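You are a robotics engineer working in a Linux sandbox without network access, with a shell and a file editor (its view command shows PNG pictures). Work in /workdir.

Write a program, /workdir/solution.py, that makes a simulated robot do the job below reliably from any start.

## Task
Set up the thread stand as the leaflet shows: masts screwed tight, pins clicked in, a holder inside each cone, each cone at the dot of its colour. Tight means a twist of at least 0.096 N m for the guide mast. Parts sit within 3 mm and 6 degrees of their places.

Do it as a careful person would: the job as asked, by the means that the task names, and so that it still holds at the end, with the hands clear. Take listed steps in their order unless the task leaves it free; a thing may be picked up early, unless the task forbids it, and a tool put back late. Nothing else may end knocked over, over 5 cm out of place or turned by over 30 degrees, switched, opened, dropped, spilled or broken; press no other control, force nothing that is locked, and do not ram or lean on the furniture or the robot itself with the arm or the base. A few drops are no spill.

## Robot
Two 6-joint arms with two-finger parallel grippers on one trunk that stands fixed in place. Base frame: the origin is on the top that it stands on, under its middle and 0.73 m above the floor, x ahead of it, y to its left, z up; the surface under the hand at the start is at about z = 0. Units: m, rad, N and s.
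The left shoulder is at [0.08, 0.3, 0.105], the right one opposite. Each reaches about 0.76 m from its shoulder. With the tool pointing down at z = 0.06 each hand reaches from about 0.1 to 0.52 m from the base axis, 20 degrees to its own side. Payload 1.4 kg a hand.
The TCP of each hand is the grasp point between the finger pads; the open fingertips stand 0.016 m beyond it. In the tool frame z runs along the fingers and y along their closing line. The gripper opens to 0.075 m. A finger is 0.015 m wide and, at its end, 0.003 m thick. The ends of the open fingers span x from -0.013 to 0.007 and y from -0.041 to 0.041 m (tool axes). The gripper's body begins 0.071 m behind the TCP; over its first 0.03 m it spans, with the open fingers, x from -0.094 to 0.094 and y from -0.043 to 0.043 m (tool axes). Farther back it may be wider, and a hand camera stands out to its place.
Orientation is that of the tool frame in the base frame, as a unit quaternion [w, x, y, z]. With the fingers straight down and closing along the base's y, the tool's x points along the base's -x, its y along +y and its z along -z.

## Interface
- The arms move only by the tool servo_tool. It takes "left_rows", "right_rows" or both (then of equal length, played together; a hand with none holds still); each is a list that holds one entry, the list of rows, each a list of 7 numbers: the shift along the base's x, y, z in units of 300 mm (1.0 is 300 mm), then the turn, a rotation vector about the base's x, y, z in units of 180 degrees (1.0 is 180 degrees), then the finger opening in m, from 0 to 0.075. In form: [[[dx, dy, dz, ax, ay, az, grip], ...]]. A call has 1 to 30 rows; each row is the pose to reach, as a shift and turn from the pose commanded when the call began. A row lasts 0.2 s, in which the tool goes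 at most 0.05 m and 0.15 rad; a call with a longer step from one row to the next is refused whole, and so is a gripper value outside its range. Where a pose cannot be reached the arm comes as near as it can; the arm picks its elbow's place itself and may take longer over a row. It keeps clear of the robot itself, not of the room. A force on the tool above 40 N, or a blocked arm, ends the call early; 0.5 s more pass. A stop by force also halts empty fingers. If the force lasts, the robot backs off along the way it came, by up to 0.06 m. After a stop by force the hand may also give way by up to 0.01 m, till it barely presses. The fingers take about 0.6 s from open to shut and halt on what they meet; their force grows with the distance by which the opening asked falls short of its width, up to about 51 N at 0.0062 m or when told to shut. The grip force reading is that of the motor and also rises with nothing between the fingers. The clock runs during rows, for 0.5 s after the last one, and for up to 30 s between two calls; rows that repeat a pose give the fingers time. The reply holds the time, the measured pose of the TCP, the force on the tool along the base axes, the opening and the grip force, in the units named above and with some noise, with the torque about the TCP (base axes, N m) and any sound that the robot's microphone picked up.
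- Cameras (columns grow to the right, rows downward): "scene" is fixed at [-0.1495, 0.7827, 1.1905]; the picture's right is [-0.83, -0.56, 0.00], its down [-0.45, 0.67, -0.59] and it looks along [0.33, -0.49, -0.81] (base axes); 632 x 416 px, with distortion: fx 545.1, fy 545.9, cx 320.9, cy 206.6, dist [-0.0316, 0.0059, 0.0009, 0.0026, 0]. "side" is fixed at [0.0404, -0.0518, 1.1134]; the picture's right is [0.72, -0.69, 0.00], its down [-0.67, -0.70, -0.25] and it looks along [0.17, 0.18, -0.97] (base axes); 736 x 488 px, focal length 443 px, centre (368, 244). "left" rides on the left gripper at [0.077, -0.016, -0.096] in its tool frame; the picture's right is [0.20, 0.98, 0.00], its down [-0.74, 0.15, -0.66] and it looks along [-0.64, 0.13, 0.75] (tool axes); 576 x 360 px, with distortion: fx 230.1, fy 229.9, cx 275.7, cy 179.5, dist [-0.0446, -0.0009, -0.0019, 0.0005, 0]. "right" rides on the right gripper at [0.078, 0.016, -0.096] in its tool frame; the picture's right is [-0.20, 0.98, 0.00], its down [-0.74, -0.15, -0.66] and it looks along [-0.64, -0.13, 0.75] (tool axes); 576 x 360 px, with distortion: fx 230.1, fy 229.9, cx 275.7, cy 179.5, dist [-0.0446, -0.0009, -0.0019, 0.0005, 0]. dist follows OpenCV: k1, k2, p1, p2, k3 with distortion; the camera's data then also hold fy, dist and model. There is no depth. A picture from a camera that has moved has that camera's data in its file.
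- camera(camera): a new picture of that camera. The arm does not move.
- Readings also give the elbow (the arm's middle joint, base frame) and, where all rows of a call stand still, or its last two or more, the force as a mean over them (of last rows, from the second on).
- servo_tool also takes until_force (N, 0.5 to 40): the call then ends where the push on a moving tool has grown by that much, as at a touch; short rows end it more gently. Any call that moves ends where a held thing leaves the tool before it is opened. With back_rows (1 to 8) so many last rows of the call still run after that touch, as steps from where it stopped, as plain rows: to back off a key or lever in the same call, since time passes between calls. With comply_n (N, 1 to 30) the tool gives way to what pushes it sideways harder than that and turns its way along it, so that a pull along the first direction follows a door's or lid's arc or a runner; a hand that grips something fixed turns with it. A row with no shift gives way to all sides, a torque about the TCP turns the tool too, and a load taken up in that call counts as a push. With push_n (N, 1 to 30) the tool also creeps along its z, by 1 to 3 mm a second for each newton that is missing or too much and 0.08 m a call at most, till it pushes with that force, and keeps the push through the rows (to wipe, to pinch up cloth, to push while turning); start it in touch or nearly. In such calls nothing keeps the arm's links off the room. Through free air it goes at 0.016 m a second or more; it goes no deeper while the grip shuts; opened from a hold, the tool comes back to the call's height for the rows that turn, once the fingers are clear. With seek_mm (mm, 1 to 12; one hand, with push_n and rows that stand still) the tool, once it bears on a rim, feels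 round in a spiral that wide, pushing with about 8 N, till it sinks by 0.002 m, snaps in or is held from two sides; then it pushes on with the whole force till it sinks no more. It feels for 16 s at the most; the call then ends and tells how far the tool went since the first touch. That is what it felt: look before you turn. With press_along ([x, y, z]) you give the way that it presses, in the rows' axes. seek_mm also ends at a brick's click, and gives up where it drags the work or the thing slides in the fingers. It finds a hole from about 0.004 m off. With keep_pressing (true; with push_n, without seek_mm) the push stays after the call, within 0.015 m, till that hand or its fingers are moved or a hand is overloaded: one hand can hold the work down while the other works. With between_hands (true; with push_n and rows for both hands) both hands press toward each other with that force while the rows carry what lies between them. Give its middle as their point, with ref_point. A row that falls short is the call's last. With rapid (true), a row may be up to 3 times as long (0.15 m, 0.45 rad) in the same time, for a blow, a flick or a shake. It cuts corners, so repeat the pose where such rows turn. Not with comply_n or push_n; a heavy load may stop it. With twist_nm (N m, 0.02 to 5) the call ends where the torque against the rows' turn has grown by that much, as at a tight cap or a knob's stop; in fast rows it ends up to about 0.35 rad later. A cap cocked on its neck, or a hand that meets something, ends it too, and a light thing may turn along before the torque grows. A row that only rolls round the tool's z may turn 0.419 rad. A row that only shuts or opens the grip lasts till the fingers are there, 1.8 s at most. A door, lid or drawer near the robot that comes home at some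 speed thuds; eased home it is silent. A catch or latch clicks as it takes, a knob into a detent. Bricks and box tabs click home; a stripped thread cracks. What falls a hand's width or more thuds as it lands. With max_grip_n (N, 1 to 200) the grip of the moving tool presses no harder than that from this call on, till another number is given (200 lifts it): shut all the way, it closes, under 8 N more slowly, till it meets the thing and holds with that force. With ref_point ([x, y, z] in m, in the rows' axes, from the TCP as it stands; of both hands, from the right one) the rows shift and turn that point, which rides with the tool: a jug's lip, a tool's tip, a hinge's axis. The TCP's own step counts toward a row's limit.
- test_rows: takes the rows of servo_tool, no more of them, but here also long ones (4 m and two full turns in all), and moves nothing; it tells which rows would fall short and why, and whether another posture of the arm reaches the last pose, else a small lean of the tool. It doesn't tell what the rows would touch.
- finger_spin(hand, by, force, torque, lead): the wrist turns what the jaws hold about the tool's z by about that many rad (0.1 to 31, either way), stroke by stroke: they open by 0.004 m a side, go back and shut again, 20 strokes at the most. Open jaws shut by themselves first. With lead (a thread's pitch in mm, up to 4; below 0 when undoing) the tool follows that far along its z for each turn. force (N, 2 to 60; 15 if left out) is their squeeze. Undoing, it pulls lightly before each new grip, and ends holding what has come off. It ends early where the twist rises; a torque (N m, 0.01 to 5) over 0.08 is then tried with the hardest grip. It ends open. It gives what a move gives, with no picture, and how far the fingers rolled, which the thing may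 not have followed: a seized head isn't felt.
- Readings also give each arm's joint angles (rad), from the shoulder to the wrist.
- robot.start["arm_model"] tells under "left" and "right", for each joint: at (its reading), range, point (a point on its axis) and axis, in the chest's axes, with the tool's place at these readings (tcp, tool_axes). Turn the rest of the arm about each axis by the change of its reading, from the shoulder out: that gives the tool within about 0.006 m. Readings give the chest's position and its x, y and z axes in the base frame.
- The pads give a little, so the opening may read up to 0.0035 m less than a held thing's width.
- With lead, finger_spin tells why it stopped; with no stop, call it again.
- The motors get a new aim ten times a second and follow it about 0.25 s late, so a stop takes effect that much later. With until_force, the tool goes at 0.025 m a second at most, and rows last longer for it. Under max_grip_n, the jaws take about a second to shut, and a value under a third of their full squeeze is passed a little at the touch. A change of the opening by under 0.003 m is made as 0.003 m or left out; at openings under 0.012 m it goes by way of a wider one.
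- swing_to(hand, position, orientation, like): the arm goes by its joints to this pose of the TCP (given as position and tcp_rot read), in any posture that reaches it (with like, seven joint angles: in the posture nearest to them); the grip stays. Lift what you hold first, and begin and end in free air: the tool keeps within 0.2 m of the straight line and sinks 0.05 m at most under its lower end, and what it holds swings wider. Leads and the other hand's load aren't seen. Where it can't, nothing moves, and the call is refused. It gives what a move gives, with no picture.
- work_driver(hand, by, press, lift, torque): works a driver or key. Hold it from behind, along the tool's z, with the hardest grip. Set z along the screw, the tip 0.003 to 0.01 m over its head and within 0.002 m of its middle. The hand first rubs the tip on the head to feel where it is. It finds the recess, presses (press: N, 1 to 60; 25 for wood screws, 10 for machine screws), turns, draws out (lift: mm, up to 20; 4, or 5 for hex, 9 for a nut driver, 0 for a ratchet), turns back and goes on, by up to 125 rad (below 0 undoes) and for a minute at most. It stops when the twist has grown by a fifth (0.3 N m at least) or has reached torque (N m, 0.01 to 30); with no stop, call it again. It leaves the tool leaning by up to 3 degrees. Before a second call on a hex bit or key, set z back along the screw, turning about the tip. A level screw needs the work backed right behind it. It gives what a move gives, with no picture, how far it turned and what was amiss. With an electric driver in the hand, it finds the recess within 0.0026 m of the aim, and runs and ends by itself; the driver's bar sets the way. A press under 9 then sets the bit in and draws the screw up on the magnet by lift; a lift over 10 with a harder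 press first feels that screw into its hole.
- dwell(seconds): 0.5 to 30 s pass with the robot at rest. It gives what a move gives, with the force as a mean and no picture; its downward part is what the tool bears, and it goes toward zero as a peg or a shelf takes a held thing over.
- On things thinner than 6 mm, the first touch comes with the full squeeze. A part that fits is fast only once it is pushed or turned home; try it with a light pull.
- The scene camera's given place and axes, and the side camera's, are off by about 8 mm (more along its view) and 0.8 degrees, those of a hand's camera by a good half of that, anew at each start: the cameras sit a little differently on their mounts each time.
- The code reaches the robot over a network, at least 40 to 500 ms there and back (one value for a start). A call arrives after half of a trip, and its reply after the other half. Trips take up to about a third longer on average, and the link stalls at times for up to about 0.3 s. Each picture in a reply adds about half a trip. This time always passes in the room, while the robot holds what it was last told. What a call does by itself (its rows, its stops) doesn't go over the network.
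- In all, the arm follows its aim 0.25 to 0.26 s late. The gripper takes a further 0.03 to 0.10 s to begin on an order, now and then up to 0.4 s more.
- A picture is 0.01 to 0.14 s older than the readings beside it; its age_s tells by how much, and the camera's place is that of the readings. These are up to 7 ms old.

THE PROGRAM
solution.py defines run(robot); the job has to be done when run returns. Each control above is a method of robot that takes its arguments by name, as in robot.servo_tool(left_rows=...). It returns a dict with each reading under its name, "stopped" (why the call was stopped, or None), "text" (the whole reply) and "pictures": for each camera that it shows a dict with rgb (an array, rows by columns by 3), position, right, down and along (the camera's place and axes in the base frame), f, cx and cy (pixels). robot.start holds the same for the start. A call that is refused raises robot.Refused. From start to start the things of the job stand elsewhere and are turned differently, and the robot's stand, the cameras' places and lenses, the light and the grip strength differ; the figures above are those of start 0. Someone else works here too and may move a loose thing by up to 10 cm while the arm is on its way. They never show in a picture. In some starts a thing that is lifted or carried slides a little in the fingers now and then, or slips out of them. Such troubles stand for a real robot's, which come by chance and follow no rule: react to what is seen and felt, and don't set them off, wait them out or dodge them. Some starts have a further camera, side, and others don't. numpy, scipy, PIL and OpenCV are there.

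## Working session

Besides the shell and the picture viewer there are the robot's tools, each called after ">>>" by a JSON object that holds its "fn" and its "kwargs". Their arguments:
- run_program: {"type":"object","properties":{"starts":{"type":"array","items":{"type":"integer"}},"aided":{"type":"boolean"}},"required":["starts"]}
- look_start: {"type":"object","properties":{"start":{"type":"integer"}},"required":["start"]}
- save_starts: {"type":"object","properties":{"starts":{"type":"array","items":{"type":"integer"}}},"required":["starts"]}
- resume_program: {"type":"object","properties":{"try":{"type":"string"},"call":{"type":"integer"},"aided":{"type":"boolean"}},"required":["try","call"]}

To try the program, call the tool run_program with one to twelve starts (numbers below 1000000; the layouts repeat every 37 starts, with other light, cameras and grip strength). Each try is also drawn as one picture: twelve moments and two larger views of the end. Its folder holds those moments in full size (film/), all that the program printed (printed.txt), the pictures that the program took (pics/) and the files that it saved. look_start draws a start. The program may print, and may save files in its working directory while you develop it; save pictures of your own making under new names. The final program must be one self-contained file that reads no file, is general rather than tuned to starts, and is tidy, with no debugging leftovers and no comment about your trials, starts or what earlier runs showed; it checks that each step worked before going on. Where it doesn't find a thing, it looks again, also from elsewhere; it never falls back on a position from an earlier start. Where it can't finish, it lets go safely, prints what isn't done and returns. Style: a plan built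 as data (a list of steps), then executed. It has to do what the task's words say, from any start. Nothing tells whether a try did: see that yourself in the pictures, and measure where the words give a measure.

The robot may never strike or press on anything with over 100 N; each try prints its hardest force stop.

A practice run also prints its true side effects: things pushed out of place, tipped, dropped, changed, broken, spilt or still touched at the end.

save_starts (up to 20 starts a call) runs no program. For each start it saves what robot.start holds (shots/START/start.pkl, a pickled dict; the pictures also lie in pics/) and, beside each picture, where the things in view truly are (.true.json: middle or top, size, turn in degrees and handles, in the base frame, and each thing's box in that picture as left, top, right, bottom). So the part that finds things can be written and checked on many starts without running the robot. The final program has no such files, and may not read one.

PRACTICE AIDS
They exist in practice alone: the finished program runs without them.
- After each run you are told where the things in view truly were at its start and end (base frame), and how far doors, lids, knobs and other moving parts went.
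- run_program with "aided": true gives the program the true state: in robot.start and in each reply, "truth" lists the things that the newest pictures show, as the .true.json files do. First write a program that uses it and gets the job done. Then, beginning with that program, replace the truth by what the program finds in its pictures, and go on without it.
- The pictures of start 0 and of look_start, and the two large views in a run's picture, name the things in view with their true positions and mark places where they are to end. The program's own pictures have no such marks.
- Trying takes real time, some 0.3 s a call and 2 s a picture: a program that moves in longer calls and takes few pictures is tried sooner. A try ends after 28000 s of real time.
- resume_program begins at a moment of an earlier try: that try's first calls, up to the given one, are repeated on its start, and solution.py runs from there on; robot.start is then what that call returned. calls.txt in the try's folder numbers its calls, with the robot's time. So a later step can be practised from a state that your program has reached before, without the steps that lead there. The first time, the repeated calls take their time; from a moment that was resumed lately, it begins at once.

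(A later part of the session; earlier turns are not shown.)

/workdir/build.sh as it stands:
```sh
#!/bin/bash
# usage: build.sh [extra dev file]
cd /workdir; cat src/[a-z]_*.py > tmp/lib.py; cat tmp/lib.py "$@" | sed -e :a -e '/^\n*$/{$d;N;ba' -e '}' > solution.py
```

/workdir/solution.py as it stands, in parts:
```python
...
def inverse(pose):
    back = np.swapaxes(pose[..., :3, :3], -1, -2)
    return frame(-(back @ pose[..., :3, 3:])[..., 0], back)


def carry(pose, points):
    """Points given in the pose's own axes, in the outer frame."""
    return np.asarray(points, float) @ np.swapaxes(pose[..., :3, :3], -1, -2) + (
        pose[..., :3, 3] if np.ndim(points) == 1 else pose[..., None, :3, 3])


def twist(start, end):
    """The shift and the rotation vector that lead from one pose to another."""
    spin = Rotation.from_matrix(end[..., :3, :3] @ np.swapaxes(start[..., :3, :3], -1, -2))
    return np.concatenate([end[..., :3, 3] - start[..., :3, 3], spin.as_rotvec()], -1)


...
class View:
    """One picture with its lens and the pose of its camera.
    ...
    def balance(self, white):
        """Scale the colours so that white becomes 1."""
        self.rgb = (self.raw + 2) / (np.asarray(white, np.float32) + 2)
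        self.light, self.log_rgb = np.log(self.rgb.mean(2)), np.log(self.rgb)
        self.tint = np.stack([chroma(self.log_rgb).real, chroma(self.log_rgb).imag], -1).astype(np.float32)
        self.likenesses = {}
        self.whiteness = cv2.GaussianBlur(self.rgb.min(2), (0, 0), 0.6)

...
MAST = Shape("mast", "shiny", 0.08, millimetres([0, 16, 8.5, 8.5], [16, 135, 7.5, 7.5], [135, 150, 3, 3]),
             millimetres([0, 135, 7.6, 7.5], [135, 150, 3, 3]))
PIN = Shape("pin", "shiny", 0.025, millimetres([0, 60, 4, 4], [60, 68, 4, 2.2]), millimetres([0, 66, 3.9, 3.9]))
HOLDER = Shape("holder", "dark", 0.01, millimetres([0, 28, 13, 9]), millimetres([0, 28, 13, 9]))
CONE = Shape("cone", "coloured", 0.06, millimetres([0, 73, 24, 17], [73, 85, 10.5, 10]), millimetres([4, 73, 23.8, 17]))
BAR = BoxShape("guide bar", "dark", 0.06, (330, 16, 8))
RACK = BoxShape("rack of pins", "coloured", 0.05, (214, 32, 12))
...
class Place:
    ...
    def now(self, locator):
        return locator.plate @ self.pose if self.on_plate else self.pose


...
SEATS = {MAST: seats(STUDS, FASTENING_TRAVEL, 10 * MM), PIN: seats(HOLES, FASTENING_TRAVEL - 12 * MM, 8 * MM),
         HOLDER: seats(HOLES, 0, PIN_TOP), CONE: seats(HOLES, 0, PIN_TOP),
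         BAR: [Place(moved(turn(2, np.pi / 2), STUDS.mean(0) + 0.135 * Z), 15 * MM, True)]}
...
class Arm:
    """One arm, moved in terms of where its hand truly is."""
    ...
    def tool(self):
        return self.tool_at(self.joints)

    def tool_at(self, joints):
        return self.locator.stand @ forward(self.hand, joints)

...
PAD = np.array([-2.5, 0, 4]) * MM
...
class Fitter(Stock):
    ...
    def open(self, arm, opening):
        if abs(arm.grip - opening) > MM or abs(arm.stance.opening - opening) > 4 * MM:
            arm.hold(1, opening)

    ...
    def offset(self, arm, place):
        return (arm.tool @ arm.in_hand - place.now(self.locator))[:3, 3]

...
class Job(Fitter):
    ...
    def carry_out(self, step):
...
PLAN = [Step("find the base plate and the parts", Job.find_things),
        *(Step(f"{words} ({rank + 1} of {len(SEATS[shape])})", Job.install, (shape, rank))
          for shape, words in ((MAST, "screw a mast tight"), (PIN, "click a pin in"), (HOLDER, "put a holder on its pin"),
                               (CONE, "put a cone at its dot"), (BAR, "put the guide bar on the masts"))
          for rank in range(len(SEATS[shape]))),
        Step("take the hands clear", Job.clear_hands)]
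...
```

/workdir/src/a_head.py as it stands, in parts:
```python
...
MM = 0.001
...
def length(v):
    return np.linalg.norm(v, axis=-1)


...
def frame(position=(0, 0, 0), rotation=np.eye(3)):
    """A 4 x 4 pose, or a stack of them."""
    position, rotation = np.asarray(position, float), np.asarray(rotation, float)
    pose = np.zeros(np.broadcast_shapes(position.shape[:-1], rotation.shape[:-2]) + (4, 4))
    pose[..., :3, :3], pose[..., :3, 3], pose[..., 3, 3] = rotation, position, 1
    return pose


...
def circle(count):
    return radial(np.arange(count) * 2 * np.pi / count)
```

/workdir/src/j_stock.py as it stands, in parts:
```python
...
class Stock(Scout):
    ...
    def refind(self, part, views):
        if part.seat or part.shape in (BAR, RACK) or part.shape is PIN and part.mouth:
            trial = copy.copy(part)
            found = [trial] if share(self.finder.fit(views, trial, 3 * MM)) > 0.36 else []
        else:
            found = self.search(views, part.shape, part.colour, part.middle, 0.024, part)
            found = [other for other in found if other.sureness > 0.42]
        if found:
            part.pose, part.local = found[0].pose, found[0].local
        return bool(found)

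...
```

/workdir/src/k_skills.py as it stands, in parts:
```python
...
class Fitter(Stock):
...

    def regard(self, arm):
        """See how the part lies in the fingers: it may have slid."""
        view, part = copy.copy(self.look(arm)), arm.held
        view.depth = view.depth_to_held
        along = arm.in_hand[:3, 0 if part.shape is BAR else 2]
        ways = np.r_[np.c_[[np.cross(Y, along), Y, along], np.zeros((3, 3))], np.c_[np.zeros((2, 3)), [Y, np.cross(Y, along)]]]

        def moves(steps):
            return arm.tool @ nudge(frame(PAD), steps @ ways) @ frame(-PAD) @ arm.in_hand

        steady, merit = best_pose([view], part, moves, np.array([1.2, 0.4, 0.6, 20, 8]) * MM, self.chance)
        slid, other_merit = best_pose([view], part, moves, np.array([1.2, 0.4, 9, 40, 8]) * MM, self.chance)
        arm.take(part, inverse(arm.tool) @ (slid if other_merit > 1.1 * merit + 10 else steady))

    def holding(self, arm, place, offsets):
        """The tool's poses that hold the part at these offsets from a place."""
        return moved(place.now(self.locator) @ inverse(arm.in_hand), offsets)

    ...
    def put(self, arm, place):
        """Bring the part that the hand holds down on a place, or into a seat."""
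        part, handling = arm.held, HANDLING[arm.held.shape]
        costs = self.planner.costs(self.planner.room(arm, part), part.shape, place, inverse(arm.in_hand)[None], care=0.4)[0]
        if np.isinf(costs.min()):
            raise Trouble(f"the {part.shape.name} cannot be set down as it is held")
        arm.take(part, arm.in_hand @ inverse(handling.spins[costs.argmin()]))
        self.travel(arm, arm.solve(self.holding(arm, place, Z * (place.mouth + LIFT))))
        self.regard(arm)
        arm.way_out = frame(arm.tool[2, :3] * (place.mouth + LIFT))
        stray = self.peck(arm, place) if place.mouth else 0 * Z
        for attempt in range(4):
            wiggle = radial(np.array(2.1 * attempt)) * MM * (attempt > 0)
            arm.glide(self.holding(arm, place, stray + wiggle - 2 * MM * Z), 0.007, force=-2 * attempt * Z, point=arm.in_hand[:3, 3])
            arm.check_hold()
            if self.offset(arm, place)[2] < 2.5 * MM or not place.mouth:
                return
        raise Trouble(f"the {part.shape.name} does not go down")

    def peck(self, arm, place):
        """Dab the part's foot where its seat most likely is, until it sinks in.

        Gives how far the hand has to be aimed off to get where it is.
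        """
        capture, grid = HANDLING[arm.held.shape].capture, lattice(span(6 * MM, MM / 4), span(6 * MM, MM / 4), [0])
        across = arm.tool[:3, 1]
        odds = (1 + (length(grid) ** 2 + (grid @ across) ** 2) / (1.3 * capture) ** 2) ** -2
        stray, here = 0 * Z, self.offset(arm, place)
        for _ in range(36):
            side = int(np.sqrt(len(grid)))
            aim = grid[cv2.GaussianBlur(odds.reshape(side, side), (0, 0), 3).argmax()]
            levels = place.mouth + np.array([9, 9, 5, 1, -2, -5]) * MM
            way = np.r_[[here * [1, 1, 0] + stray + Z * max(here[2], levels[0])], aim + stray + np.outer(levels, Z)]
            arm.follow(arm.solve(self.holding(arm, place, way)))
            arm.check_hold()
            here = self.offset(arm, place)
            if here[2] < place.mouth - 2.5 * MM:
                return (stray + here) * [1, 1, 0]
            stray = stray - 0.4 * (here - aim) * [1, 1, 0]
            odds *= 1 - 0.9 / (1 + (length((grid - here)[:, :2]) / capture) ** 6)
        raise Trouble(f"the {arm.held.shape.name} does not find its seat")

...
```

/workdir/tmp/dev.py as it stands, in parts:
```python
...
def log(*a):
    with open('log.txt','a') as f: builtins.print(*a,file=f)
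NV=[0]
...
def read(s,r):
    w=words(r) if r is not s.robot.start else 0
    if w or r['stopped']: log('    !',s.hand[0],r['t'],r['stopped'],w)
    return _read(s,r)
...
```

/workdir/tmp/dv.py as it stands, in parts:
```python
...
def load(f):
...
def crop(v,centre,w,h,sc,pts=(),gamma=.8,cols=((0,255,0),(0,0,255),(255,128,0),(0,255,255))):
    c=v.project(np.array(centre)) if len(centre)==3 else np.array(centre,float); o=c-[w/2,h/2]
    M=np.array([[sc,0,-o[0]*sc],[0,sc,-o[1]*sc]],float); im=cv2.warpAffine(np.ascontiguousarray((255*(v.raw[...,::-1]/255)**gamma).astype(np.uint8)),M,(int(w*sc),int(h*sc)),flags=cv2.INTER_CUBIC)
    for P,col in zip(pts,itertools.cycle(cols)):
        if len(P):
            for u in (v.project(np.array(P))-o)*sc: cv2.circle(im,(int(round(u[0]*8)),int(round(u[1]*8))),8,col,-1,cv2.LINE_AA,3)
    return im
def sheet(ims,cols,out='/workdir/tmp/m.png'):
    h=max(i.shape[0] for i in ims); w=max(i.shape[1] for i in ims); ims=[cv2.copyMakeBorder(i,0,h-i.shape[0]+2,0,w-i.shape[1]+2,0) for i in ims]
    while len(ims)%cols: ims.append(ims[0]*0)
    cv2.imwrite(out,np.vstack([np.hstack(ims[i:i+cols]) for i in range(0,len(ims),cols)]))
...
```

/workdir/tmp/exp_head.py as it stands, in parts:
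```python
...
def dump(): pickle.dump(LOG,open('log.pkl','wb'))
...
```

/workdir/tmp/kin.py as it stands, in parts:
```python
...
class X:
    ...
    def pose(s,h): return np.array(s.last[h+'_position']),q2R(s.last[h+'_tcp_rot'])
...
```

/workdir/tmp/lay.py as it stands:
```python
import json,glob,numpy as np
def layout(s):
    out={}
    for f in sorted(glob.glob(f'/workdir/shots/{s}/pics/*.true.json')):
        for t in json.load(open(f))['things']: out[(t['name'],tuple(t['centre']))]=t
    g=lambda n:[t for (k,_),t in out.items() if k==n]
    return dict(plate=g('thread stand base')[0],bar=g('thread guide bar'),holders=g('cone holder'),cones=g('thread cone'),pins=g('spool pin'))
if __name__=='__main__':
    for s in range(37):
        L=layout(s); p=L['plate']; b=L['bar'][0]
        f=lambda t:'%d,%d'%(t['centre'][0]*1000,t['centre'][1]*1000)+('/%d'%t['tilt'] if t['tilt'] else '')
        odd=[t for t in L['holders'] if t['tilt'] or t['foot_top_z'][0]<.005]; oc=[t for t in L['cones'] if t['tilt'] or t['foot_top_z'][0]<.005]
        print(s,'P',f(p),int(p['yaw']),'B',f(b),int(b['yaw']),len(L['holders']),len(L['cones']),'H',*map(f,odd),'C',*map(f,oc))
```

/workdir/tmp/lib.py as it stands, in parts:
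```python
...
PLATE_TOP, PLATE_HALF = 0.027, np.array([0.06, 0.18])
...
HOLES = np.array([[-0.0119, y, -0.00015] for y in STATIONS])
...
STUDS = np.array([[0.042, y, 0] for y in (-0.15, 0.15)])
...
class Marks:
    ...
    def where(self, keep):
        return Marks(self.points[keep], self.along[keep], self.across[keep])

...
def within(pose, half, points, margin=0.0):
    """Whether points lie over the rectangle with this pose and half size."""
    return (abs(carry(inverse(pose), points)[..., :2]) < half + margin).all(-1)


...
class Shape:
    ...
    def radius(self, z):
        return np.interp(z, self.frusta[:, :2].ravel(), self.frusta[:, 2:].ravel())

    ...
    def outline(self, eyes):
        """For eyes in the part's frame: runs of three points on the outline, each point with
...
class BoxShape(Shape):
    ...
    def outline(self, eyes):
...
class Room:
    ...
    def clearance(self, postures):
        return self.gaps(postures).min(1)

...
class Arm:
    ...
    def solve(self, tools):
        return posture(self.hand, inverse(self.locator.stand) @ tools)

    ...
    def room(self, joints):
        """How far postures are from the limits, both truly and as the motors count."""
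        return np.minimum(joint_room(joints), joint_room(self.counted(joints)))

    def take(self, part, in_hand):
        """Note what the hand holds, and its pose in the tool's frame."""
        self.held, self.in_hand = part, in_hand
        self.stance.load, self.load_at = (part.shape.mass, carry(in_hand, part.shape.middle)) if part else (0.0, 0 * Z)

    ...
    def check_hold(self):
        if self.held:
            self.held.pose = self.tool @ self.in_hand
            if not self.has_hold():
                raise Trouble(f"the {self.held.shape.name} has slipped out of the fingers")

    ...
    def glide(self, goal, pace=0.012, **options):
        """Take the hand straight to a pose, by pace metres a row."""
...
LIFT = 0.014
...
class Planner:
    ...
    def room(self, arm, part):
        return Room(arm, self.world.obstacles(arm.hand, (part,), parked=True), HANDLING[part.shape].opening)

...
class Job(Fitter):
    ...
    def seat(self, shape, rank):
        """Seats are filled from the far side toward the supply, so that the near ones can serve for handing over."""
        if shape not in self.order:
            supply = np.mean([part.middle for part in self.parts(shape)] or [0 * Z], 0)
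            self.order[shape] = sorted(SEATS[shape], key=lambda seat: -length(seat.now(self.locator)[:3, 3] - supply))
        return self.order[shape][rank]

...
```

```bash
cd /workdir && cat >> tmp/dev.py <<'EOF'

# ---- tracing and checkpoints
import os,traceback
def mm(v): return np.round(np.asarray(v)*1000,1)
def pstr(p): return f'{p.shape.name}{mm(p.foot)} ax{np.round(p.axis*100)}'+('' if p.colour is None else f' hue{np.degrees(np.angle(p.colour)):.0f}')+f' s{p.sureness:.2f}'
class Counted:
    def __init__(s,robot): s.r=robot; s.n=0; s.start=robot.start; s.Refused=robot.Refused; s.t=0
    def __getattr__(s,name):
        f=getattr(s.r,name)
        def g(**k):
            s.n+=1; r=f(**k); s.t=r.get('t',s.t); return r
        return g
IDS={sh.name:sh for sh in(MAST,PIN,HOLDER,CONE,BAR,RACK)}; IDS.update({f'{sh.name}{i}':p for sh in SEATS for i,p in enumerate(SEATS[sh])}); RIDS={id(v):k for k,v in IDS.items()}
def save(job,name,extra):
    class P(pickle.Pickler):
        def persistent_id(s,o):
            if isinstance(o,Counted): return 'robot'
            if isinstance(o,View): return ('view',{k:(v.astype(np.uint8) if k=='raw' else v.astype(np.float16) if k=='depth' else v) for k,v in o.__dict__.items() if k in('raw','depth','focal','centre','dist','pose')},o.raw[0,0]/o.rgb[0,0]+2/o.rgb[0,0]-2)
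            if isinstance(o,type) and o.__name__ in CLS: return ('cls',o.__name__)
            return RIDS.get(id(o))
    with open(name,'wb') as f: P(f).dump((job,extra))
CLS=[k for k,v in list(globals().items()) if isinstance(v,type) and v.__module__==View.__module__]
def restore(name,robot):
    class U(pickle.Unpickler):
        def persistent_load(s,k):
            if k=='robot': return robot
            if isinstance(k,tuple) and k[0]=='cls': return globals()[k[1]]
            if isinstance(k,tuple):
                v=View.__new__(View); v.__dict__.update(k[1]); v.raw=v.raw.astype(np.float32); v.depth=v.depth.astype(np.float32); v.balance(k[2]); return v
            return IDS[k]
    return U(open(name,'rb')).load()
RB=[None]
def wrap(cls,name,before=None,after=None):
    f=getattr(cls,name)
    def g(s,*a,**k):
        if before: log(f'  [{RB[0].n} t{RB[0].t:.0f}] {name}',before(s,*a,**k))
        t=time.process_time(); r=f(s,*a,**k)
        if after: log(f'    {name} ->',after(s,r,*a,**k),f'({time.process_time()-t:.1f}s)')
        return r
    setattr(cls,name,g)
def lean(g): return round(float(np.degrees(np.arctan2(-g[2,0],-g[2,2]))))
def tw(a,b):
    d=twist(a,b); return f'{mm(d[:3])} {np.round(np.degrees(d[3:]),1)}'
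def hstr(arm): 
    h=arm.in_hand; ax=h[:3,0 if arm.held.shape is BAR else 2]
    return f'foot{mm(h[:3,3])} ax{np.round(ax*100,1)} w{arm.stance.opening*1000:.1f}'
exec(open('/workdir/tmp/trace.py').read())
CFG=eval(open('/workdir/tmp/cfg.txt').read())
def run(robot):
    robot=RB[0]=Counted(robot); first=0; t0=time.time()
    if CFG.get('resume'):
        job,(first,robot.n,NV[0])=restore('/workdir/runs/'+CFG['resume'],robot)
    else: job=Job(robot)
    undone=[]
    def pr(*a): log('!!!',*a); builtins.print(f't{robot.t:.0f}',*a)
    globals()['print']=pr
    for i,step in list(enumerate(PLAN))[first:CFG.get('last',99)]:
        log(f'== {i} {step.words} call {robot.n} t{robot.t:.0f} real {time.time()-t0:.0f} cpu {time.process_time():.0f}')
        if i and CFG.get('save',1): save(job,f'ck{i:02d}_{robot.n}.pkl',(i,robot.n,NV[0]))
        try: ok=job.carry_out(step)
        except Exception: pr(traceback.format_exc()[-900:]); return
        if not ok:
            undone.append(step.words)
            if CFG.get('halt',1): break
        if i==0:
            for p in job.world.parts: log('   part',pstr(p))
    log(f'== end call {robot.n} t{robot.t:.0f} real {time.time()-t0:.0f}')
    for p in job.world.parts: log('   part',pstr(p))
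    pr('undone',undone,'calls',robot.n,'real',round(time.time()-t0))
EOF
cat > tmp/trace.py <<'EOF'
wrap(Stock,'add',lambda s,p:pstr(p)); wrap(Stock,'lose',lambda s,p:pstr(p))
wrap(Stock,'inspect',lambda s,p,*a:pstr(p),lambda s,r,p,*a:f'{len(r)} {pstr(p)}')
wrap(Stock,'refind',None,lambda s,r,p,*a:f'{r} {pstr(p)}')
wrap(Planner,'first_leg',None,lambda s,r,p,g:f'{r.arm.hand} lean {lean(r.grip)} at {mm(carry(r.grip,PAD))} to {mm(r.place.now(s.locator)[:3,3])} {"goal" if r.place is g else "stop"}')
wrap(Fitter,'watch',None,lambda s,r,a,p,v:pstr(p))
wrap(Fitter,'pick',lambda s,a,p,*r:a.hand+' '+pstr(p),lambda s,r,a,*x:hstr(a))
wrap(Fitter,'close',None,lambda s,r,a,w,q:f'w {a.stance.opening*1000:.1f} of {w*1000:.1f}')
wrap(Arm,'settle',None,lambda s,r,*a:f'{r*1000:.1f}')
wrap(Fitter,'regard',lambda s,a:hstr(a),lambda s,r,a:hstr(a))
wrap(Fitter,'put',lambda s,a,p:a.hand,lambda s,r,a,p:f'off {mm(s.offset(a,p))} {tw(p.now(s.locator),a.tool@a.in_hand)[-22:]}')
wrap(Fitter,'peck',None,lambda s,r,a,p:mm(r))
wrap(Fitter,'click',None,lambda s,r,a:f'foot {mm((a.tool@a.in_hand)[:3,3])}')
wrap(Fitter,'release',lambda s,a,p,*r:f'off {mm(s.offset(a,p))}')
wrap(Fitter,'screw',lambda s,m:'')
wrap(Planner,'screwing',None,lambda s,r,m:f'{r[0].hand} lean {lean(r[1][0])} n {len(r[1])} door {r[2]}')
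_follow=Arm.follow
def follow(s,path,*a,**k):
    r=_follow(s,path,*a,**k); who=sys._getframe(1).f_code.co_name; who2=sys._getframe(2).f_code.co_name
    if who in('peck','click') or who2=='put' and who=='glide': log(f'      {who} foot',mm(carry(inverse(s.locator.plate),(s.tool@s.in_hand)[:3,3])),'aim',mm(carry(inverse(s.locator.plate),(s.tool_at(path[-1])@s.in_hand)[:3,3])),'F',r[s.hand+'_ft_force'])
    if who=='stroke': log(f'      stroke w{s.stance.opening*1000:.1f} M',np.round(np.array(r[s.hand+'_moment'])*100),'miss',tw(s.tool_at(path[-1]),s.tool))
    return r
Arm.follow=follow
EOF
echo "dict()" > tmp/cfg.txt; ./build.sh tmp/dev.py; python3 -c "
import runpy; g=runpy.run_path('solution.py'); print(g['CLS'])"
```

```text
['Trouble', 'View', 'Marks', 'Stance', 'Locator', 'Eyes', 'Shape', 'BoxShape', 'Place', 'Part', 'Finder', 'Obstacles', 'Room', 'World', 'Arm', 'Handling', 'Leg', 'Planner', 'Scout', 'Stock', 'Fitter', 'Job', 'Step', 'Counted']
```

>>> {"fn": "run_program", "kwargs": {"starts": [12]}}

```text
start 12: the program ran to its end; ended at 276 s after 131 calls; force stops 0; side effects: cs mast0 is still touched; picture: runs/029_start12/film.png
truly, at the start (base frame, m): thread stand base middle [0.29, 0.04, 0.025], turned -90.0 degrees; cone holder middle [0.117, -0.201, 0.014], turned -143.0 degrees; thread cone middle [0.396, 0.262, 0.052], turned -15.0 degrees; cone holder middle [0.226, -0.25, 0.023], turned -1.0 degrees; thread cone middle [0.291, 0.422, 0.052], turned 86.0 degrees; cone holder middle [0.133, -0.389, 0.014], turned 141.0 degrees; thread cone middle [0.269, 0.325, 0.052], turned -27.0 degrees; cone holder middle [0.322, -0.217, 0.023], turned -171.0 degrees; thread cone middle [0.417, 0.428, 0.052], turned -114.0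 degrees; cone holder middle [0.308, -0.31, 0.023], turned -3.0 degrees; thread cone middle [0.35, 0.355, 0.052], turned -90.0 degrees; thread guide bar middle [0.41, 0.04, 0.021], turned -90.0 degrees; spool pin middle [0.44, -0.185, 0.043], turned -90.0 degrees; spool pin middle [0.44, -0.23, 0.043], turned -90.0 degrees; spool pin middle [0.44, -0.275, 0.043], turned -90.0 degrees; spool pin middle [0.44, -0.32, 0.043], turned -90.0 degrees
truly, at the end (base frame, m): thread stand base middle [0.29, 0.04, 0.025], turned -90.0 degrees; cone holder middle [0.117, -0.201, 0.014], turned -143.0 degrees; thread cone middle [0.396, 0.262, 0.052], turned -15.0 degrees; cone holder middle [0.226, -0.25, 0.023], turned -1.0 degrees; thread cone middle [0.291, 0.422, 0.052], turned 86.0 degrees; cone holder middle [0.133, -0.389, 0.014], turned 141.0 degrees; thread cone middle [0.269, 0.325, 0.052], turned -27.0 degrees; cone holder middle [0.322, -0.217, 0.023], turned -171.0 degrees; thread cone middle [0.417, 0.428, 0.052], turned -114.0 degrees; cone holder middle [0.308, -0.31, 0.023], turned -3.0 degrees; thread cone middle [0.35, 0.355, 0.052], turned -90.0 degrees; thread guide bar middle [0.41, 0.04, 0.021], turned -90.0 degrees; spool pin middle [0.44, -0.185, 0.043], turned -90.0 degrees; spool pin middle [0.44, -0.23, 0.043], turned -90.0 degrees; spool pin middle [0.44, -0.275, 0.043], turned -90.0 degrees; spool pin middle [0.44, -0.32, 0.043], turned -90.0 degrees
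t221 screw a mast tight (1 of 2): the mast does not go down
t230 screw a mast tight (1 of 2): the mast does not go down
t240 screw a mast tight (1 of 2): the mast does not go down
t250 screw a mast tight (1 of 2): the mast does not go down
t266 screw a mast tight (1 of 2): the mast does not go down
t276 screw a mast tight (1 of 2): the mast does not go down
t276 undone ['screw a mast tight (1 of 2)'] calls 131 real 356
```

```bash
cd /workdir && cut -c1-220 runs/029_start12/log.txt | head -190
```

```text
== 0 find the base plate and the parts call 0 t0 real 0 cpu 1
  v0 l t11 eye [ 74  92 370] doubt 353>4.7 plate 274/274 mat 1/48 
  v1 l t13 eye [112  90 308] doubt 8>3.6 plate 266/266 mat 92/119 
  v2 l t17 eye [ 197 -100  285] doubt 18>2.8 plate 234/234 mat 95/102 
  v3 l t27 eye [365 138 292] doubt 15>3.6 plate 259/259 mat 103/124 
  v4 l t30 eye [210 298 283] doubt 6>3.4 plate 187/187 mat 77/101 
  v5 r t38 eye [  83 -222  312] doubt 55>6.1 plate 155/155 mat 123/133 
  v6 r t41 eye [ 169 -105  300] doubt 15>2.5 plate 270/270 mat 194/227 
  v7 r t45 eye [ 45  53 276] doubt 8>3.6 plate 253/253 mat 61/76 
  v8 r t54 eye [ 385 -109  310] doubt 7>3.8 plate 159/159 mat 84/104 
  v9 r t63 eye [234 165 331] doubt 4>3.2 plate 237/238 mat 123/167 
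  v10 l t74 eye [327 318 299] doubt 6>4.4 plate 0/0 mat 101/124 
  v11 l t79 eye [169 616 301] doubt 7>6.9 plate 0/0 mat 0/0 
  v12 r t90 eye [ 148 -239  315] doubt 4>3.8 plate 0/0 mat 137/146 
  v13 l t97 eye [176 382 279] doubt 5>4.9 plate 0/0 mat 25/32 
  v14 l t102 eye [400 285 326] doubt 4>3.7 plate 0/0 mat 159/164 
  v15 l t108 eye [ -9 -76 317] doubt 4>3.6 plate 84/84 mat 40/41 
  v16 r t118 eye [ 254 -177  259] doubt 3>3.3 plate 0/0 mat 115/124 
  v17 l t128 eye [135 492 306] doubt 5>4.5 plate 0/0 mat 96/100 
  [51 t128] add guide bar[402.1  39.   17.2] ax[  0.   0. 100.] s0.84
  [51 t128] add rack of pins[ 436.9 -275.5    9. ] ax[  0.   0. 100.] hue36 s0.64
  [51 t128] add pin[ 438.1 -365.5    9. ] ax[  0.   0. 100.] s0.55
  [51 t128] add pin[ 437.5 -320.5    9. ] ax[  0.   0. 100.] s0.55
  [51 t128] add pin[ 436.9 -275.5    9. ] ax[  0.   0. 100.] s0.55
  [51 t128] add pin[ 436.4 -230.5    9. ] ax[  0.   0. 100.] s0.55
  [51 t128] add pin[ 435.8 -185.5    9. ] ax[  0.   0. 100.] s0.55
  [51 t128] add cone[335.6 352.3   9. ] ax[  0.   0. 100.] hue-87 s0.71
  [51 t128] add cone[404.1 426.3   9. ] ax[  0.   0. 100.] hue-1 s0.62
  [51 t128] add cone[254.6 320.3   9. ] ax[  0.   0. 100.] hue-143 s0.77
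  [51 t128] add cone[276.4 417.7   9. ] ax[  0.   0. 100.] hue138 s0.73
  [51 t128] add cone[385.3 262.2   9. ] ax[  0.   0. 100.] hue52 s0.65
  [51 t128] add holder[ 223.5 -254.5    9. ] ax[  0.   0. 100.] s0.80
  [51 t128] add holder[ 306.4 -313.5    9. ] ax[  0.   0. 100.] s0.78
  [51 t128] add holder[ 319.4 -219.9    9. ] ax[  0.   0. 100.] s0.72
  [51 t128] add holder[ 114.5 -209.6    0. ] ax[  0.   0. 100.] s0.65
  [51 t128] add holder[ 131.5 -398.7    0. ] ax[  0.   0. 100.] s0.58
  [51 t128] add mast[465.7 107.6   9. ] ax[  0.   0. 100.] s0.66
  [51 t128] add mast[468. -31.   9.] ax[  0.   0. 100.] s0.64
   part guide bar[402.1  39.   17.2] ax[  0.   0. 100.] s0.84
   part rack of pins[ 436.9 -275.5    9. ] ax[  0.   0. 100.] hue36 s0.64
   part pin[ 438.1 -365.5    9. ] ax[  0.   0. 100.] s0.55
   part pin[ 437.5 -320.5    9. ] ax[  0.   0. 100.] s0.55
   part pin[ 436.9 -275.5    9. ] ax[  0.   0. 100.] s0.55
   part pin[ 436.4 -230.5    9. ] ax[  0.   0. 100.] s0.55
   part pin[ 435.8 -185.5    9. ] ax[  0.   0. 100.] s0.55
   part cone[335.6 352.3   9. ] ax[  0.   0. 100.] hue-87 s0.71
   part cone[404.1 426.3   9. ] ax[  0.   0. 100.] hue-1 s0.62
   part cone[254.6 320.3   9. ] ax[  0.   0. 100.] hue-143 s0.77
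   part cone[276.4 417.7   9. ] ax[  0.   0. 100.] hue138 s0.73
   part cone[385.3 262.2   9. ] ax[  0.   0. 100.] hue52 s0.65
   part holder[ 223.5 -254.5    9. ] ax[  0.   0. 100.] s0.80
   part holder[ 306.4 -313.5    9. ] ax[  0.   0. 100.] s0.78
   part holder[ 319.4 -219.9    9. ] ax[  0.   0. 100.] s0.72
   part holder[ 114.5 -209.6    0. ] ax[  0.   0. 100.] s0.65
   part holder[ 131.5 -398.7    0. ] ax[  0.   0. 100.] s0.58
   part mast[465.7 107.6   9. ] ax[  0.   0. 100.] s0.66
   part mast[468. -31.   9.] ax[  0.   0. 100.] s0.64
== 1 screw a mast tight (1 of 2) call 51 t128 real 112 cpu 23
    first_leg -> left lean 18 at [ 0.  0. 90.] to [320.9 187.3  31. ] goal (0.2s)
  [51 t128] inspect mast[465.7 107.6   9. ] ax[  0.   0. 100.] s0.66
  v18 l t155 eye [419 212 254] doubt 4>2.8 plate 133/133 mat 116/123 
  v19 l t163 eye [389  -5 250] doubt 3>3.2 plate 3/3 mat 112/116 
    refind -> True mast[474.3 126.3   9. ] ax[  0.   0. 100.] s0.66 (0.1s)
    inspect -> 2 mast[474.3 126.3   9. ] ax[  0.   0. 100.] s1.00 (0.5s)
    first_leg -> left lean 18 at [ 0.  0. 90.] to [321.  187.3  31. ] goal (0.2s)
  [57 t163] pick left mast[474.3 126.3   9. ] ax[  0.   0. 100.] s1.00
  v20 l t171 eye [434 204 189] doubt 3>2.9 plate 84/87 mat 84/100 
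    watch -> mast[474.4 126.3   9. ] ax[  0.   0. 100.] s1.00 (0.2s)
  v21 l t173 eye [430 225 163] doubt 3>2.8 plate 76/87 mat 82/100 
    watch -> mast[475.1 125.    9. ] ax[  0.   0. 100.] s1.00 (0.2s)
    settle -> 1.6 (0.0s)
    close -> w 14.8 of 15.0 (0.0s)
    pick -> foot[29.   0.  90.3] ax[-33.3   0.  -94.3] w14.8 (0.5s)
  [67 t179] put left
  [68 t184] regard foot[29.   0.  90.3] ax[-33.3   0.  -94.3] w14.8
  v22 l t184 eye [218 223 212] doubt 2>1.7 plate 164/164 mat 185/208 
    regard -> foot[18.8 -3.1 81.5] ax[-26.6   2.5 -96.4] w14.8 (0.2s)
      peck foot [ 49.3 140.3  23.2] aim [ 42. 150.   9.] F [1.5, -1.9, 6.8]
      peck foot [ 44.4 146.6  24.1] aim [ 39.1 153.9   9. ] F [1.2, -3.8, 9.9]
      peck foot [ 44.8 146.7  24.1] aim [ 38.1 155.3   9. ] F [1.3, -2.3, 10.5]
      peck foot [ 44.5 148.1  24.3] aim [ 37.  156.6   9. ] F [1.2, -2.1, 8.7]
      peck foot [ 44.9 149.4  24.4] aim [ 35.9 157.3   9. ] F [2.3, -2.3, 7.7]
      peck foot [ 44.1 150.1  24.4] aim [ 34.8 157.6   9. ] F [2.1, 0.0, 9.5]
      peck foot [ 44.  150.1  24.4] aim [ 33.7 157.5   9. ] F [2.2, -0.3, 9.9]
      peck foot [ 43.6 150.5  24.2] aim [ 32.8 157.5   9. ] F [1.6, -0.5, 10.1]
      peck foot [ 43.  150.1  24.5] aim [ 32.1 157.3   9. ] F [3.1, -0.2, 8.8]
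      peck foot [ 42.5 151.3  24.5] aim [ 31.4 157.3   9. ] F [2.7, -0.2, 9.7]
      peck foot [ 41.1 151.5  24.5] aim [ 30.7 156.7   9. ] F [2.2, 0.0, 9.6]
      peck foot [ 42.5 150.6  23.8] aim [ 31.  155.6   9. ] F [0.5, 0.0, 14.5]
      peck foot [ 40.4 150.2  24.2] aim [ 30.4 155.2   9. ] F [2.6, 0.2, 9.9]
      peck foot [ 41.5 149.5  23.5] aim [ 31.2 154.4   9. ] F [2.2, 0.1, 14.4]
      peck foot [ 30.6 152.7  10.1] aim [ 32.  153.7   9. ] F [1.7, -0.3, 6.2]
    peck -> [-21.9   7.6   0. ] (0.2s)
      glide foot [ 29.5 153.3  10.7] aim [ 20.2 157.9   2. ] F [3.6, -0.3, 5.4]
      glide foot [ 28.1 153.8   9.7] aim [ 19.7 158.8   2. ] F [1.8, -0.9, 11.0]
      glide foot [ 27.9 153.3   9.3] aim [ 19.7 157.1   2. ] F [-0.5, 1.8, 10.7]
      glide foot [ 27.8 153.4   9.1] aim [ 21.2 157.9   2. ] F [-2.7, -1.1, 13.3]
!!! screw a mast tight (1 of 2): the mast does not go down
  [89 t222] put left
  [90 t223] regard foot[18.8 -3.1 81.5] ax[-26.6   2.5 -96.4] w14.8
  v23 l t223 eye [223 221 208] doubt 2>1.5 plate 180/182 mat 183/208 
    regard -> foot[20.8 -1.  81. ] ax[-29.1   0.1 -95.7] w14.8 (0.2s)
      peck foot [ 39.6 154.1  10.5] aim [ 42. 150.   9.] F [2.3, 0.3, 8.6]
    peck -> [-2.5  4.1  0. ] (0.0s)
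      glide foot [ 39.2 154.7  10.5] aim [ 39.6 154.1   2. ] F [2.0, -1.7, 8.1]
      glide foot [ 39.1 154.6   9.9] aim [ 39.1 155.    2. ] F [0.6, -1.0, 11.7]
      glide foot [ 39.1 154.1   9.4] aim [ 39.1 153.3   2. ] F [-1.3, 1.8, 12.8]
      glide foot [ 39.2 154.3   9. ] aim [ 40.6 154.1   2. ] F [-1.6, -0.1, 14.1]
!!! screw a mast tight (1 of 2): the mast does not go down
  [97 t232] put left
  [98 t233] regard foot[20.8 -1.  81. ] ax[-29.1   0.1 -95.7] w14.8
  v24 l t233 eye [220 224 206] doubt 2>1.4 plate 182/182 mat 179/207 
    regard -> foot[21.2 -0.8 80.8] ax[-28.9  -0.  -95.7] w14.8 (0.2s)
      peck foot [ 38.3 152.1  10.4] aim [ 42. 150.   9.] F [0.5, 0.5, 5.6]
    peck -> [-3.7  2.1  0. ] (0.0s)
      glide foot [ 38.7 154.3  10.5] aim [ 38.3 152.1   2. ] F [1.9, -1.7, 9.1]
      glide foot [ 37.9 152.6   9.3] aim [ 37.8 153.    2. ] F [-1.7, 1.9, 10.1]
      glide foot [ 37.5 152.    9.2] aim [ 37.8 151.3   2. ] F [-2.0, 1.8, 11.6]
      glide foot [ 38.3 152.    8.6] aim [ 39.3 152.1   2. ] F [-4.7, 1.2, 14.4]
!!! screw a mast tight (1 of 2): the mast does not go down
  [105 t241] put left
  [106 t242] regard foot[21.2 -0.8 80.8] ax[-28.9  -0.  -95.7] w14.8
  v25 l t242 eye [223 222 207] doubt 1>1.3 plate 176/176 mat 188/210 
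    regard -> foot[23.  -0.8 80.3] ax[-30.2  -0.2 -95.3] w14.8 (0.2s)
      peck foot [ 37.3 151.8   9.7] aim [ 42. 150.   9.] F [4.4, -1.0, 2.2]
    peck -> [-4.8  1.7  0. ] (0.0s)
      glide foot [ 36.9 151.4  10.1] aim [ 37.3 151.8   2. ] F [3.4, 1.2, 7.7]
      glide foot [ 36.6 151.9   9. ] aim [ 36.8 152.7   2. ] F [-1.7, -0.1, 10.3]
      glide foot [ 36.5 151.5   8.9] aim [ 36.8 151.    2. ] F [-0.6, 2.0, 11.6]
      glide foot [ 36.5 151.9   8.3] aim [ 38.3 151.8   2. ] F [-3.5, -0.1, 13.2]
!!! screw a mast tight (1 of 2): the mast does not go down
  [113 t251] put left
  [114 t253] regard foot[23.  -0.8 80.3] ax[-30.2  -0.2 -95.3] w14.8
  v26 l t253 eye [218 196 206] doubt 1>1.4 plate 80/80 mat 197/231 
    regard -> foot[24.2 -0.8 79.3] ax[-32.4  -0.2 -94.6] w14.8 (0.2s)
      peck foot [ 41.2 148.5  23.6] aim [ 42. 150.   9.] F [0.9, 0.4, 11.7]
      peck foot [ 43.7 147.2  22.7] aim [ 42.3 150.9   9. ] F [-1.1, -1.1, 14.6]
      peck foot [ 45.3 147.3  23.4] aim [ 41.7 152.1   9. ] F [0.2, -1.8, 11.9]
      peck foot [ 37.9 153.2   9.1] aim [ 40.3 153.2   9. ] F [3.4, -2.0, 1.2]
    peck -> [-5.9  6.1  0. ] (0.1s)
      glide foot [ 38.1 152.9   8.8] aim [ 36.2 156.2   2. ] F [2.2, -1.5, 7.6]
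      glide foot [ 38.  153.6   8.7] aim [ 35.7 157.    2. ] F [-0.5, -1.8, 11.6]
      glide foot [ 37.5 152.5   8.4] aim [ 35.7 155.3   2. ] F [-0.1, 1.1, 13.9]
      glide foot [ 37.5 153.3   8. ] aim [ 37.2 156.2   2. ] F [-3.0, -1.0, 13.2]
!!! screw a mast tight (1 of 2): the mast does not go down
  [124 t267] put left
  [125 t268] regard foot[24.2 -0.8 79.3] ax[-32.4  -0.2 -94.6] w14.8
  v27 l t268 eye [216 196 204] doubt 1>1.4 plate 77/77 mat 195/232 
    regard -> foot[26.9  0.1 78.1] ax[-36.2  -1.1 -93.2] w14.8 (0.2s)
      peck foot [ 37.3 150.3   9.3] aim [ 42. 150.   9.] F [3.1, -1.2, 4.3]
    peck -> [-4.7  0.2  0. ] (0.0s)
      glide foot [ 36.6 151.2   9.2] aim [ 37.3 150.3   2. ] F [2.2, -0.4, 6.6]
      glide foot [ 36.4 150.3   9.2] aim [ 36.8 151.1   2. ] F [-2.7, 0.5, 8.8]
      glide foot [ 36.7 150.6   8.9] aim [ 36.8 149.4   2. ] F [0.2, 2.2, 10.4]
      glide foot [ 37.1 150.3   8.4] aim [ 38.3 150.3   2. ] F [-3.3, -0.3, 13.1]
!!! screw a mast tight (1 of 2): the mast does not go down
== end call 131 t276 real 356
   part guide bar[402.1  39.   17.2] ax[  0.   0. 100.] s0.84
   part rack of pins[ 436.9 -275.5    9. ] ax[  0.   0. 100.] hue36 s0.64
   part pin[ 438.1 -365.5    9. ] ax[  0.   0. 100.] s0.55
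   part pin[ 437.5 -320.5    9. ] ax[  0.   0. 100.] s0.55
   part pin[ 436.9 -275.5    9. ] ax[  0.   0. 100.] s0.55
   part pin[ 436.4 -230.5    9. ] ax[  0.   0. 100.] s0.55
   part pin[ 435.8 -185.5    9. ] ax[  0.   0. 100.] s0.55
   part cone[335.6 352.3   9. ] ax[  0.   0. 100.] hue-87 s0.71
   part cone[404.1 426.3   9. ] ax[  0.   0. 100.] hue-1 s0.62
   part cone[254.6 320.3   9. ] ax[  0.   0. 100.] hue-143 s0.77
   part cone[276.4 417.7   9. ] ax[  0.   0. 100.] hue138 s0.73
   part cone[385.3 262.2   9. ] ax[  0.   0. 100.] hue52 s0.65
   part holder[ 223.5 -254.5    9. ] ax[  0.   0. 100.] s0.80
   part holder[ 306.4 -313.5    9. ] ax[  0.   0. 100.] s0.78
   part holder[ 319.4 -219.9    9. ] ax[  0.   0. 100.] s0.72
   part holder[ 114.5 -209.6    0. ] ax[  0.   0. 100.] s0.65
   part holder[ 131.5 -398.7    0. ] ax[  0.   0. 100.] s0.58
   part mast[316.2 187.7  35.4] ax[ -1.   0. 100.] s1.00
   part mast[468. -31.   9.] ax[  0.   0. 100.] s0.64
!!! undone ['screw a mast tight (1 of 2)'] calls 131 real 356
```

```bash
cd /workdir && cat > tmp/sv.py <<'EOF'
# show views with the believed parts: sv.py RUN cols scale idx[:x,y,z,w,h]...
from dv import *
run,cols,sc=sys.argv[1],int(sys.argv[2]),float(sys.argv[3]); SH={s.name:s for s in(MAST,PIN,HOLDER,CONE,BAR,RACK)}
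ims=[]
for a in sys.argv[4:]:
    i,*c=a.split(':'); v=load(glob.glob(f'/workdir/runs/{run}*/v{int(i):03d}.pkl')[0]); pts=[]
    P=[(SH[n],T) for n,T,_ in v.parts]; held=None
    if v.held: held=(SH[v.held[0]],v.tool@v.held[1]); P=[p for p in P if not(p[0] is held[0] and length((p[1]-held[1])[:3,3])<.012)]
    def out(s,T): p,pc,_=s.outline(carry(inverse(T),v.eye)[None]); return carry(T,p[0][length(pc[0])>0])
    pts=[np.concatenate([out(*p) for p in P]+[np.zeros((0,3))]),out(*held) if held else [],carry(v.plate,np.concatenate([STUDS+Z*.014,HOLES]))]
    pts=[p[(p-v.eye)@v.pose[:3,2]>0.01] if len(p) else p for p in pts]
    if c and c[0][0]=='n': pts=[]; c=[c[0][1:]] if c[0][1:] else []
    if c:
        c=[float(x) for x in c[0].split(',')]; cen=np.array(c[:3])/1000 if len(c)==5 else c[:2]; im=crop(v,cen,c[-2],c[-1],sc,pts)
    else: im=crop(v,(288,180),576,360,sc,pts)
    cv2.putText(im,i,(4,16),0,.55,(255,255,0),2); ims.append(im)
sheet(ims,cols)
EOF
cd tmp && python3 sv.py 029 3 1.0 18 19 20 21 22 23
```

```text
(no output)
```

View /workdir/tmp/m.png

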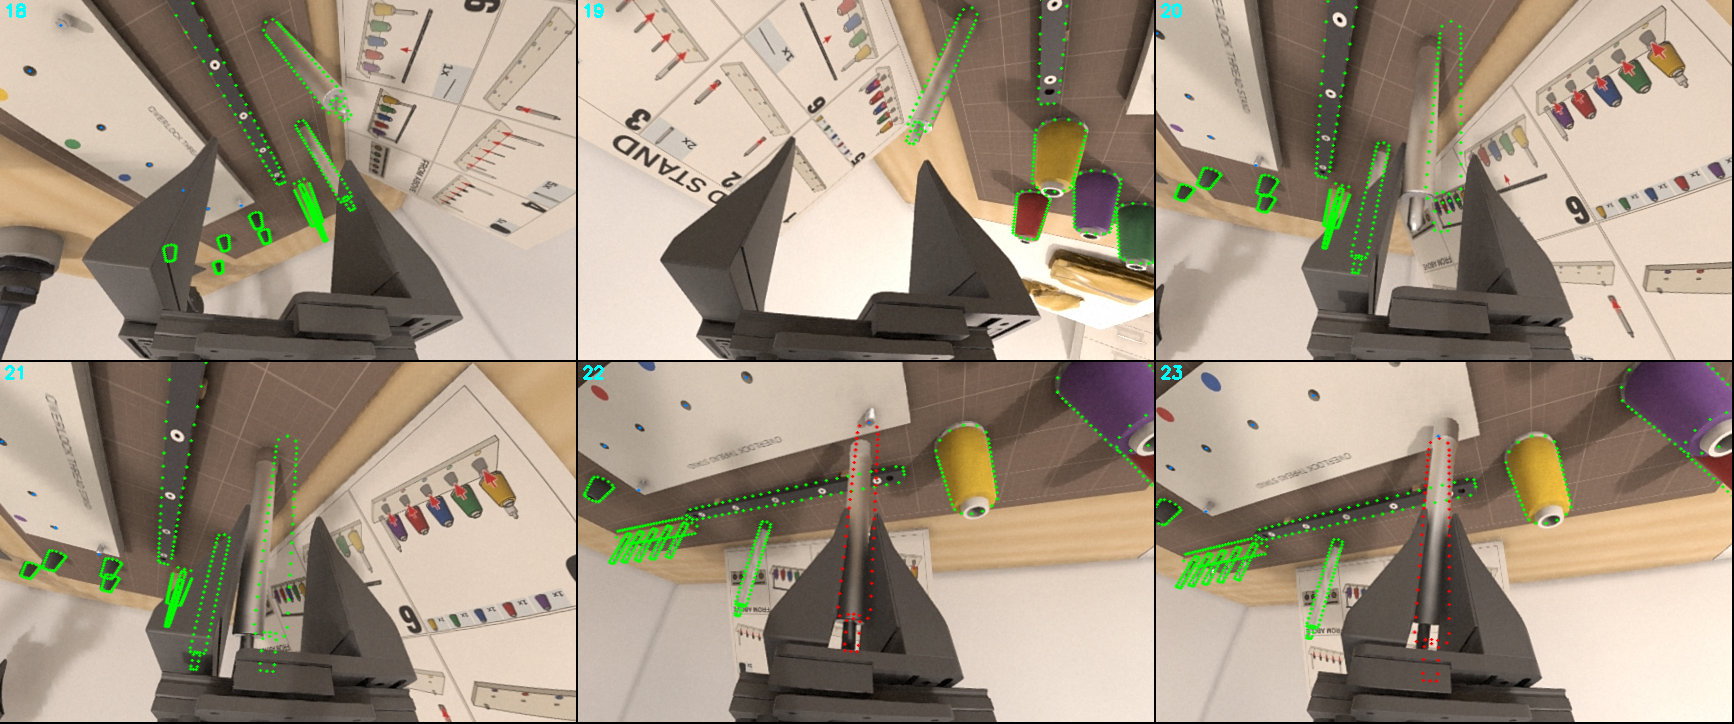

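```bash
cd /workdir && python3 - <<'EOF'
import re
p='src/j_stock.py'; s=open(p).read()
s=s.replace("if part.seat or part.shape in (BAR, RACK) or part.shape is PIN and part.mouth:","if part.mouth or part.shape in (BAR, RACK):")
open(p,'w').write(s)
p='src/k_skills.py'; s=open(p).read()
s=s.replace('''    def regard(self, arm):
        """See how the part lies in the fingers: it may have slid."""''','''    def touch_off(self, arm, place):
        """Feel how far a rod sticks out of the fingers, on the plate beside its seat."""
        beside = circle(8) * (arm.held.shape.radius(0) + 8 * MM)
        down = beside + Z * (PLATE_TOP - place.now(self.locator)[2, 3])
        postures = arm.solve(self.holding(arm, place, down + 6 * MM * Z))
        gaps = np.where(arm.room(postures) > 0.03, self.room(arm).clearance(np.nan_to_num(postures)), -1)
        on_plate = within(self.locator.plate, PLATE_HALF, carry(place.now(self.locator), 0 * Z) + beside, -0.01)
        best, above = np.argmax(gaps + on_plate), Z * (place.mouth + LIFT)
        arm.glide(self.holding(arm, place, beside[best] + above))
        arm.glide(self.holding(arm, place, down[best] - 6 * MM * Z), 0.008)
        arm.take(arm.held, arm.in_hand @ frame(Z * (down[best] - self.offset(arm, place))[2]))
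        arm.follow(arm.solve(self.holding(arm, place, np.array([beside[best] + above / 2, beside[best] + above, above]))))
        arm.check_hold()

    def regard(self, arm, slide):
        """See how the part lies in the fingers: it may have turned, or slid by about slide."""''')
s=s.replace("np.array([1.2, 0.4, 9, 40, 8]) * MM","np.array([2.5, 0.4, slide / MM, 50, 8]) * MM")
s=s.replace('''        self.regard(arm)
        arm.way_out = frame(arm.tool[2, :3] * (place.mouth + LIFT))
''','''        arm.way_out = frame(arm.tool[2, :3] * (place.mouth + LIFT))
        felt = part.shape in (MAST, PIN) and place.on_plate
        if felt:
            self.touch_off(arm, place)
        self.regard(arm, 0.6 * MM if felt else 9 * MM)
''')
s=s.replace("stray = stray - 0.4 * (here - aim) * [1, 1, 0]","stray = np.clip(stray - 0.4 * (here - aim) * [1, 1, 0], -3 * MM, 3 * MM)")
s=s.replace("return (stray + here) * [1, 1, 0]","return (stray + here) * [1, 1, 0]")
open(p,'w').write(s)
p='tmp/trace.py'; s=open(p).read()
s=s.replace("wrap(Fitter,'regard',lambda s,a:hstr(a),lambda s,r,a:hstr(a))","wrap(Fitter,'regard',lambda s,a,*x:hstr(a),lambda s,r,a,*x:hstr(a))")
open(p,'w').write(s)
EOF
ls runs/029_start12/ck*; echo "dict(resume='029_start12/ck01_51.pkl')" > tmp/cfg.txt; ./build.sh tmp/dev.py
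```

```text
runs/029_start12/ck01_51.pkl
```

>>> {"fn": "resume_program", "kwargs": {"try": "029_start12", "call": 51}}

```text
start 12: the program ran to its end; ended at 1199 s after 477 calls; force stops 0; side effects: cs pin2 is still touched; picture: runs/030_start12/film.png
truly, at the start (base frame, m): thread stand base middle [0.29, 0.04, 0.025], turned -90.0 degrees; cone holder middle [0.117, -0.201, 0.014], turned -143.0 degrees; thread cone middle [0.396, 0.262, 0.052], turned -15.0 degrees; cone holder middle [0.226, -0.25, 0.023], turned -1.0 degrees; thread cone middle [0.291, 0.422, 0.052], turned 86.0 degrees; cone holder middle [0.133, -0.389, 0.014], turned 141.0 degrees; thread cone middle [0.269, 0.325, 0.052], turned -27.0 degrees; cone holder middle [0.322, -0.217, 0.023], turned -171.0 degrees; thread cone middle [0.417, 0.428, 0.052], turned -114.0 degrees; cone holder middle [0.308, -0.31, 0.023], turned -3.0 degrees; thread cone middle [0.35, 0.355, 0.052], turned -90.0 degrees; thread guide bar middle [0.41, 0.04, 0.021], turned -90.0 degrees; spool pin middle [0.44, -0.185, 0.043], turned -90.0 degrees; spool pin middle [0.44, -0.23, 0.043], turned -90.0 degrees; spool pin middle [0.44, -0.275, 0.043], turned -90.0 degrees; spool pin middle [0.44, -0.32, 0.043], turned -90.0 degrees
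truly, at the end (base frame, m): thread stand base middle [0.291, 0.04, 0.025], turned -90.0 degrees; cone holder middle [0.117, -0.201, 0.014], turned -143.0 degrees; thread cone middle [0.396, 0.263, 0.052], turned -15.0 degrees; cone holder middle [0.226, -0.25, 0.023], turned -1.0 degrees; thread cone middle [0.291, 0.422, 0.052], turned 86.0 degrees; cone holder middle [0.133, -0.389, 0.014], turned 141.0 degrees; thread cone middle [0.269, 0.325, 0.052], turned -27.0 degrees; cone holder middle [0.322, -0.217, 0.023], turned -171.0 degrees; thread cone middle [0.417, 0.428, 0.052], turned -114.0 degrees; cone holder middle [0.308, -0.31, 0.023], turned -3.0 degrees; thread cone middle [0.35, 0.355, 0.052], turned -90.0 degrees; thread guide bar middle [0.41, 0.04, 0.021], turned -90.0 degrees; spool pin middle [0.279, 0.176, 0.049], turned -74.0 degrees; spool pin middle [0.279, 0.108, 0.05], turned -89.0 degrees; spool pin middle [0.284, 0.054, 0.059], turned -73.0 degrees; spool pin middle [0.44, -0.32, 0.043], turned -90.0 degrees
t940 click a pin in (3 of 5): the pin does not go down
t1013 click a pin in (3 of 5): the pin does not go down
t1084 click a pin in (3 of 5): the pin does not go down
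t1124 click a pin in (3 of 5): the pin does not go down
t1167 click a pin in (3 of 5): the pin does not go down
t1198 click a pin in (3 of 5): the pin does not go down
t1198 undone ['click a pin in (3 of 5)'] calls 528 real 1892
```

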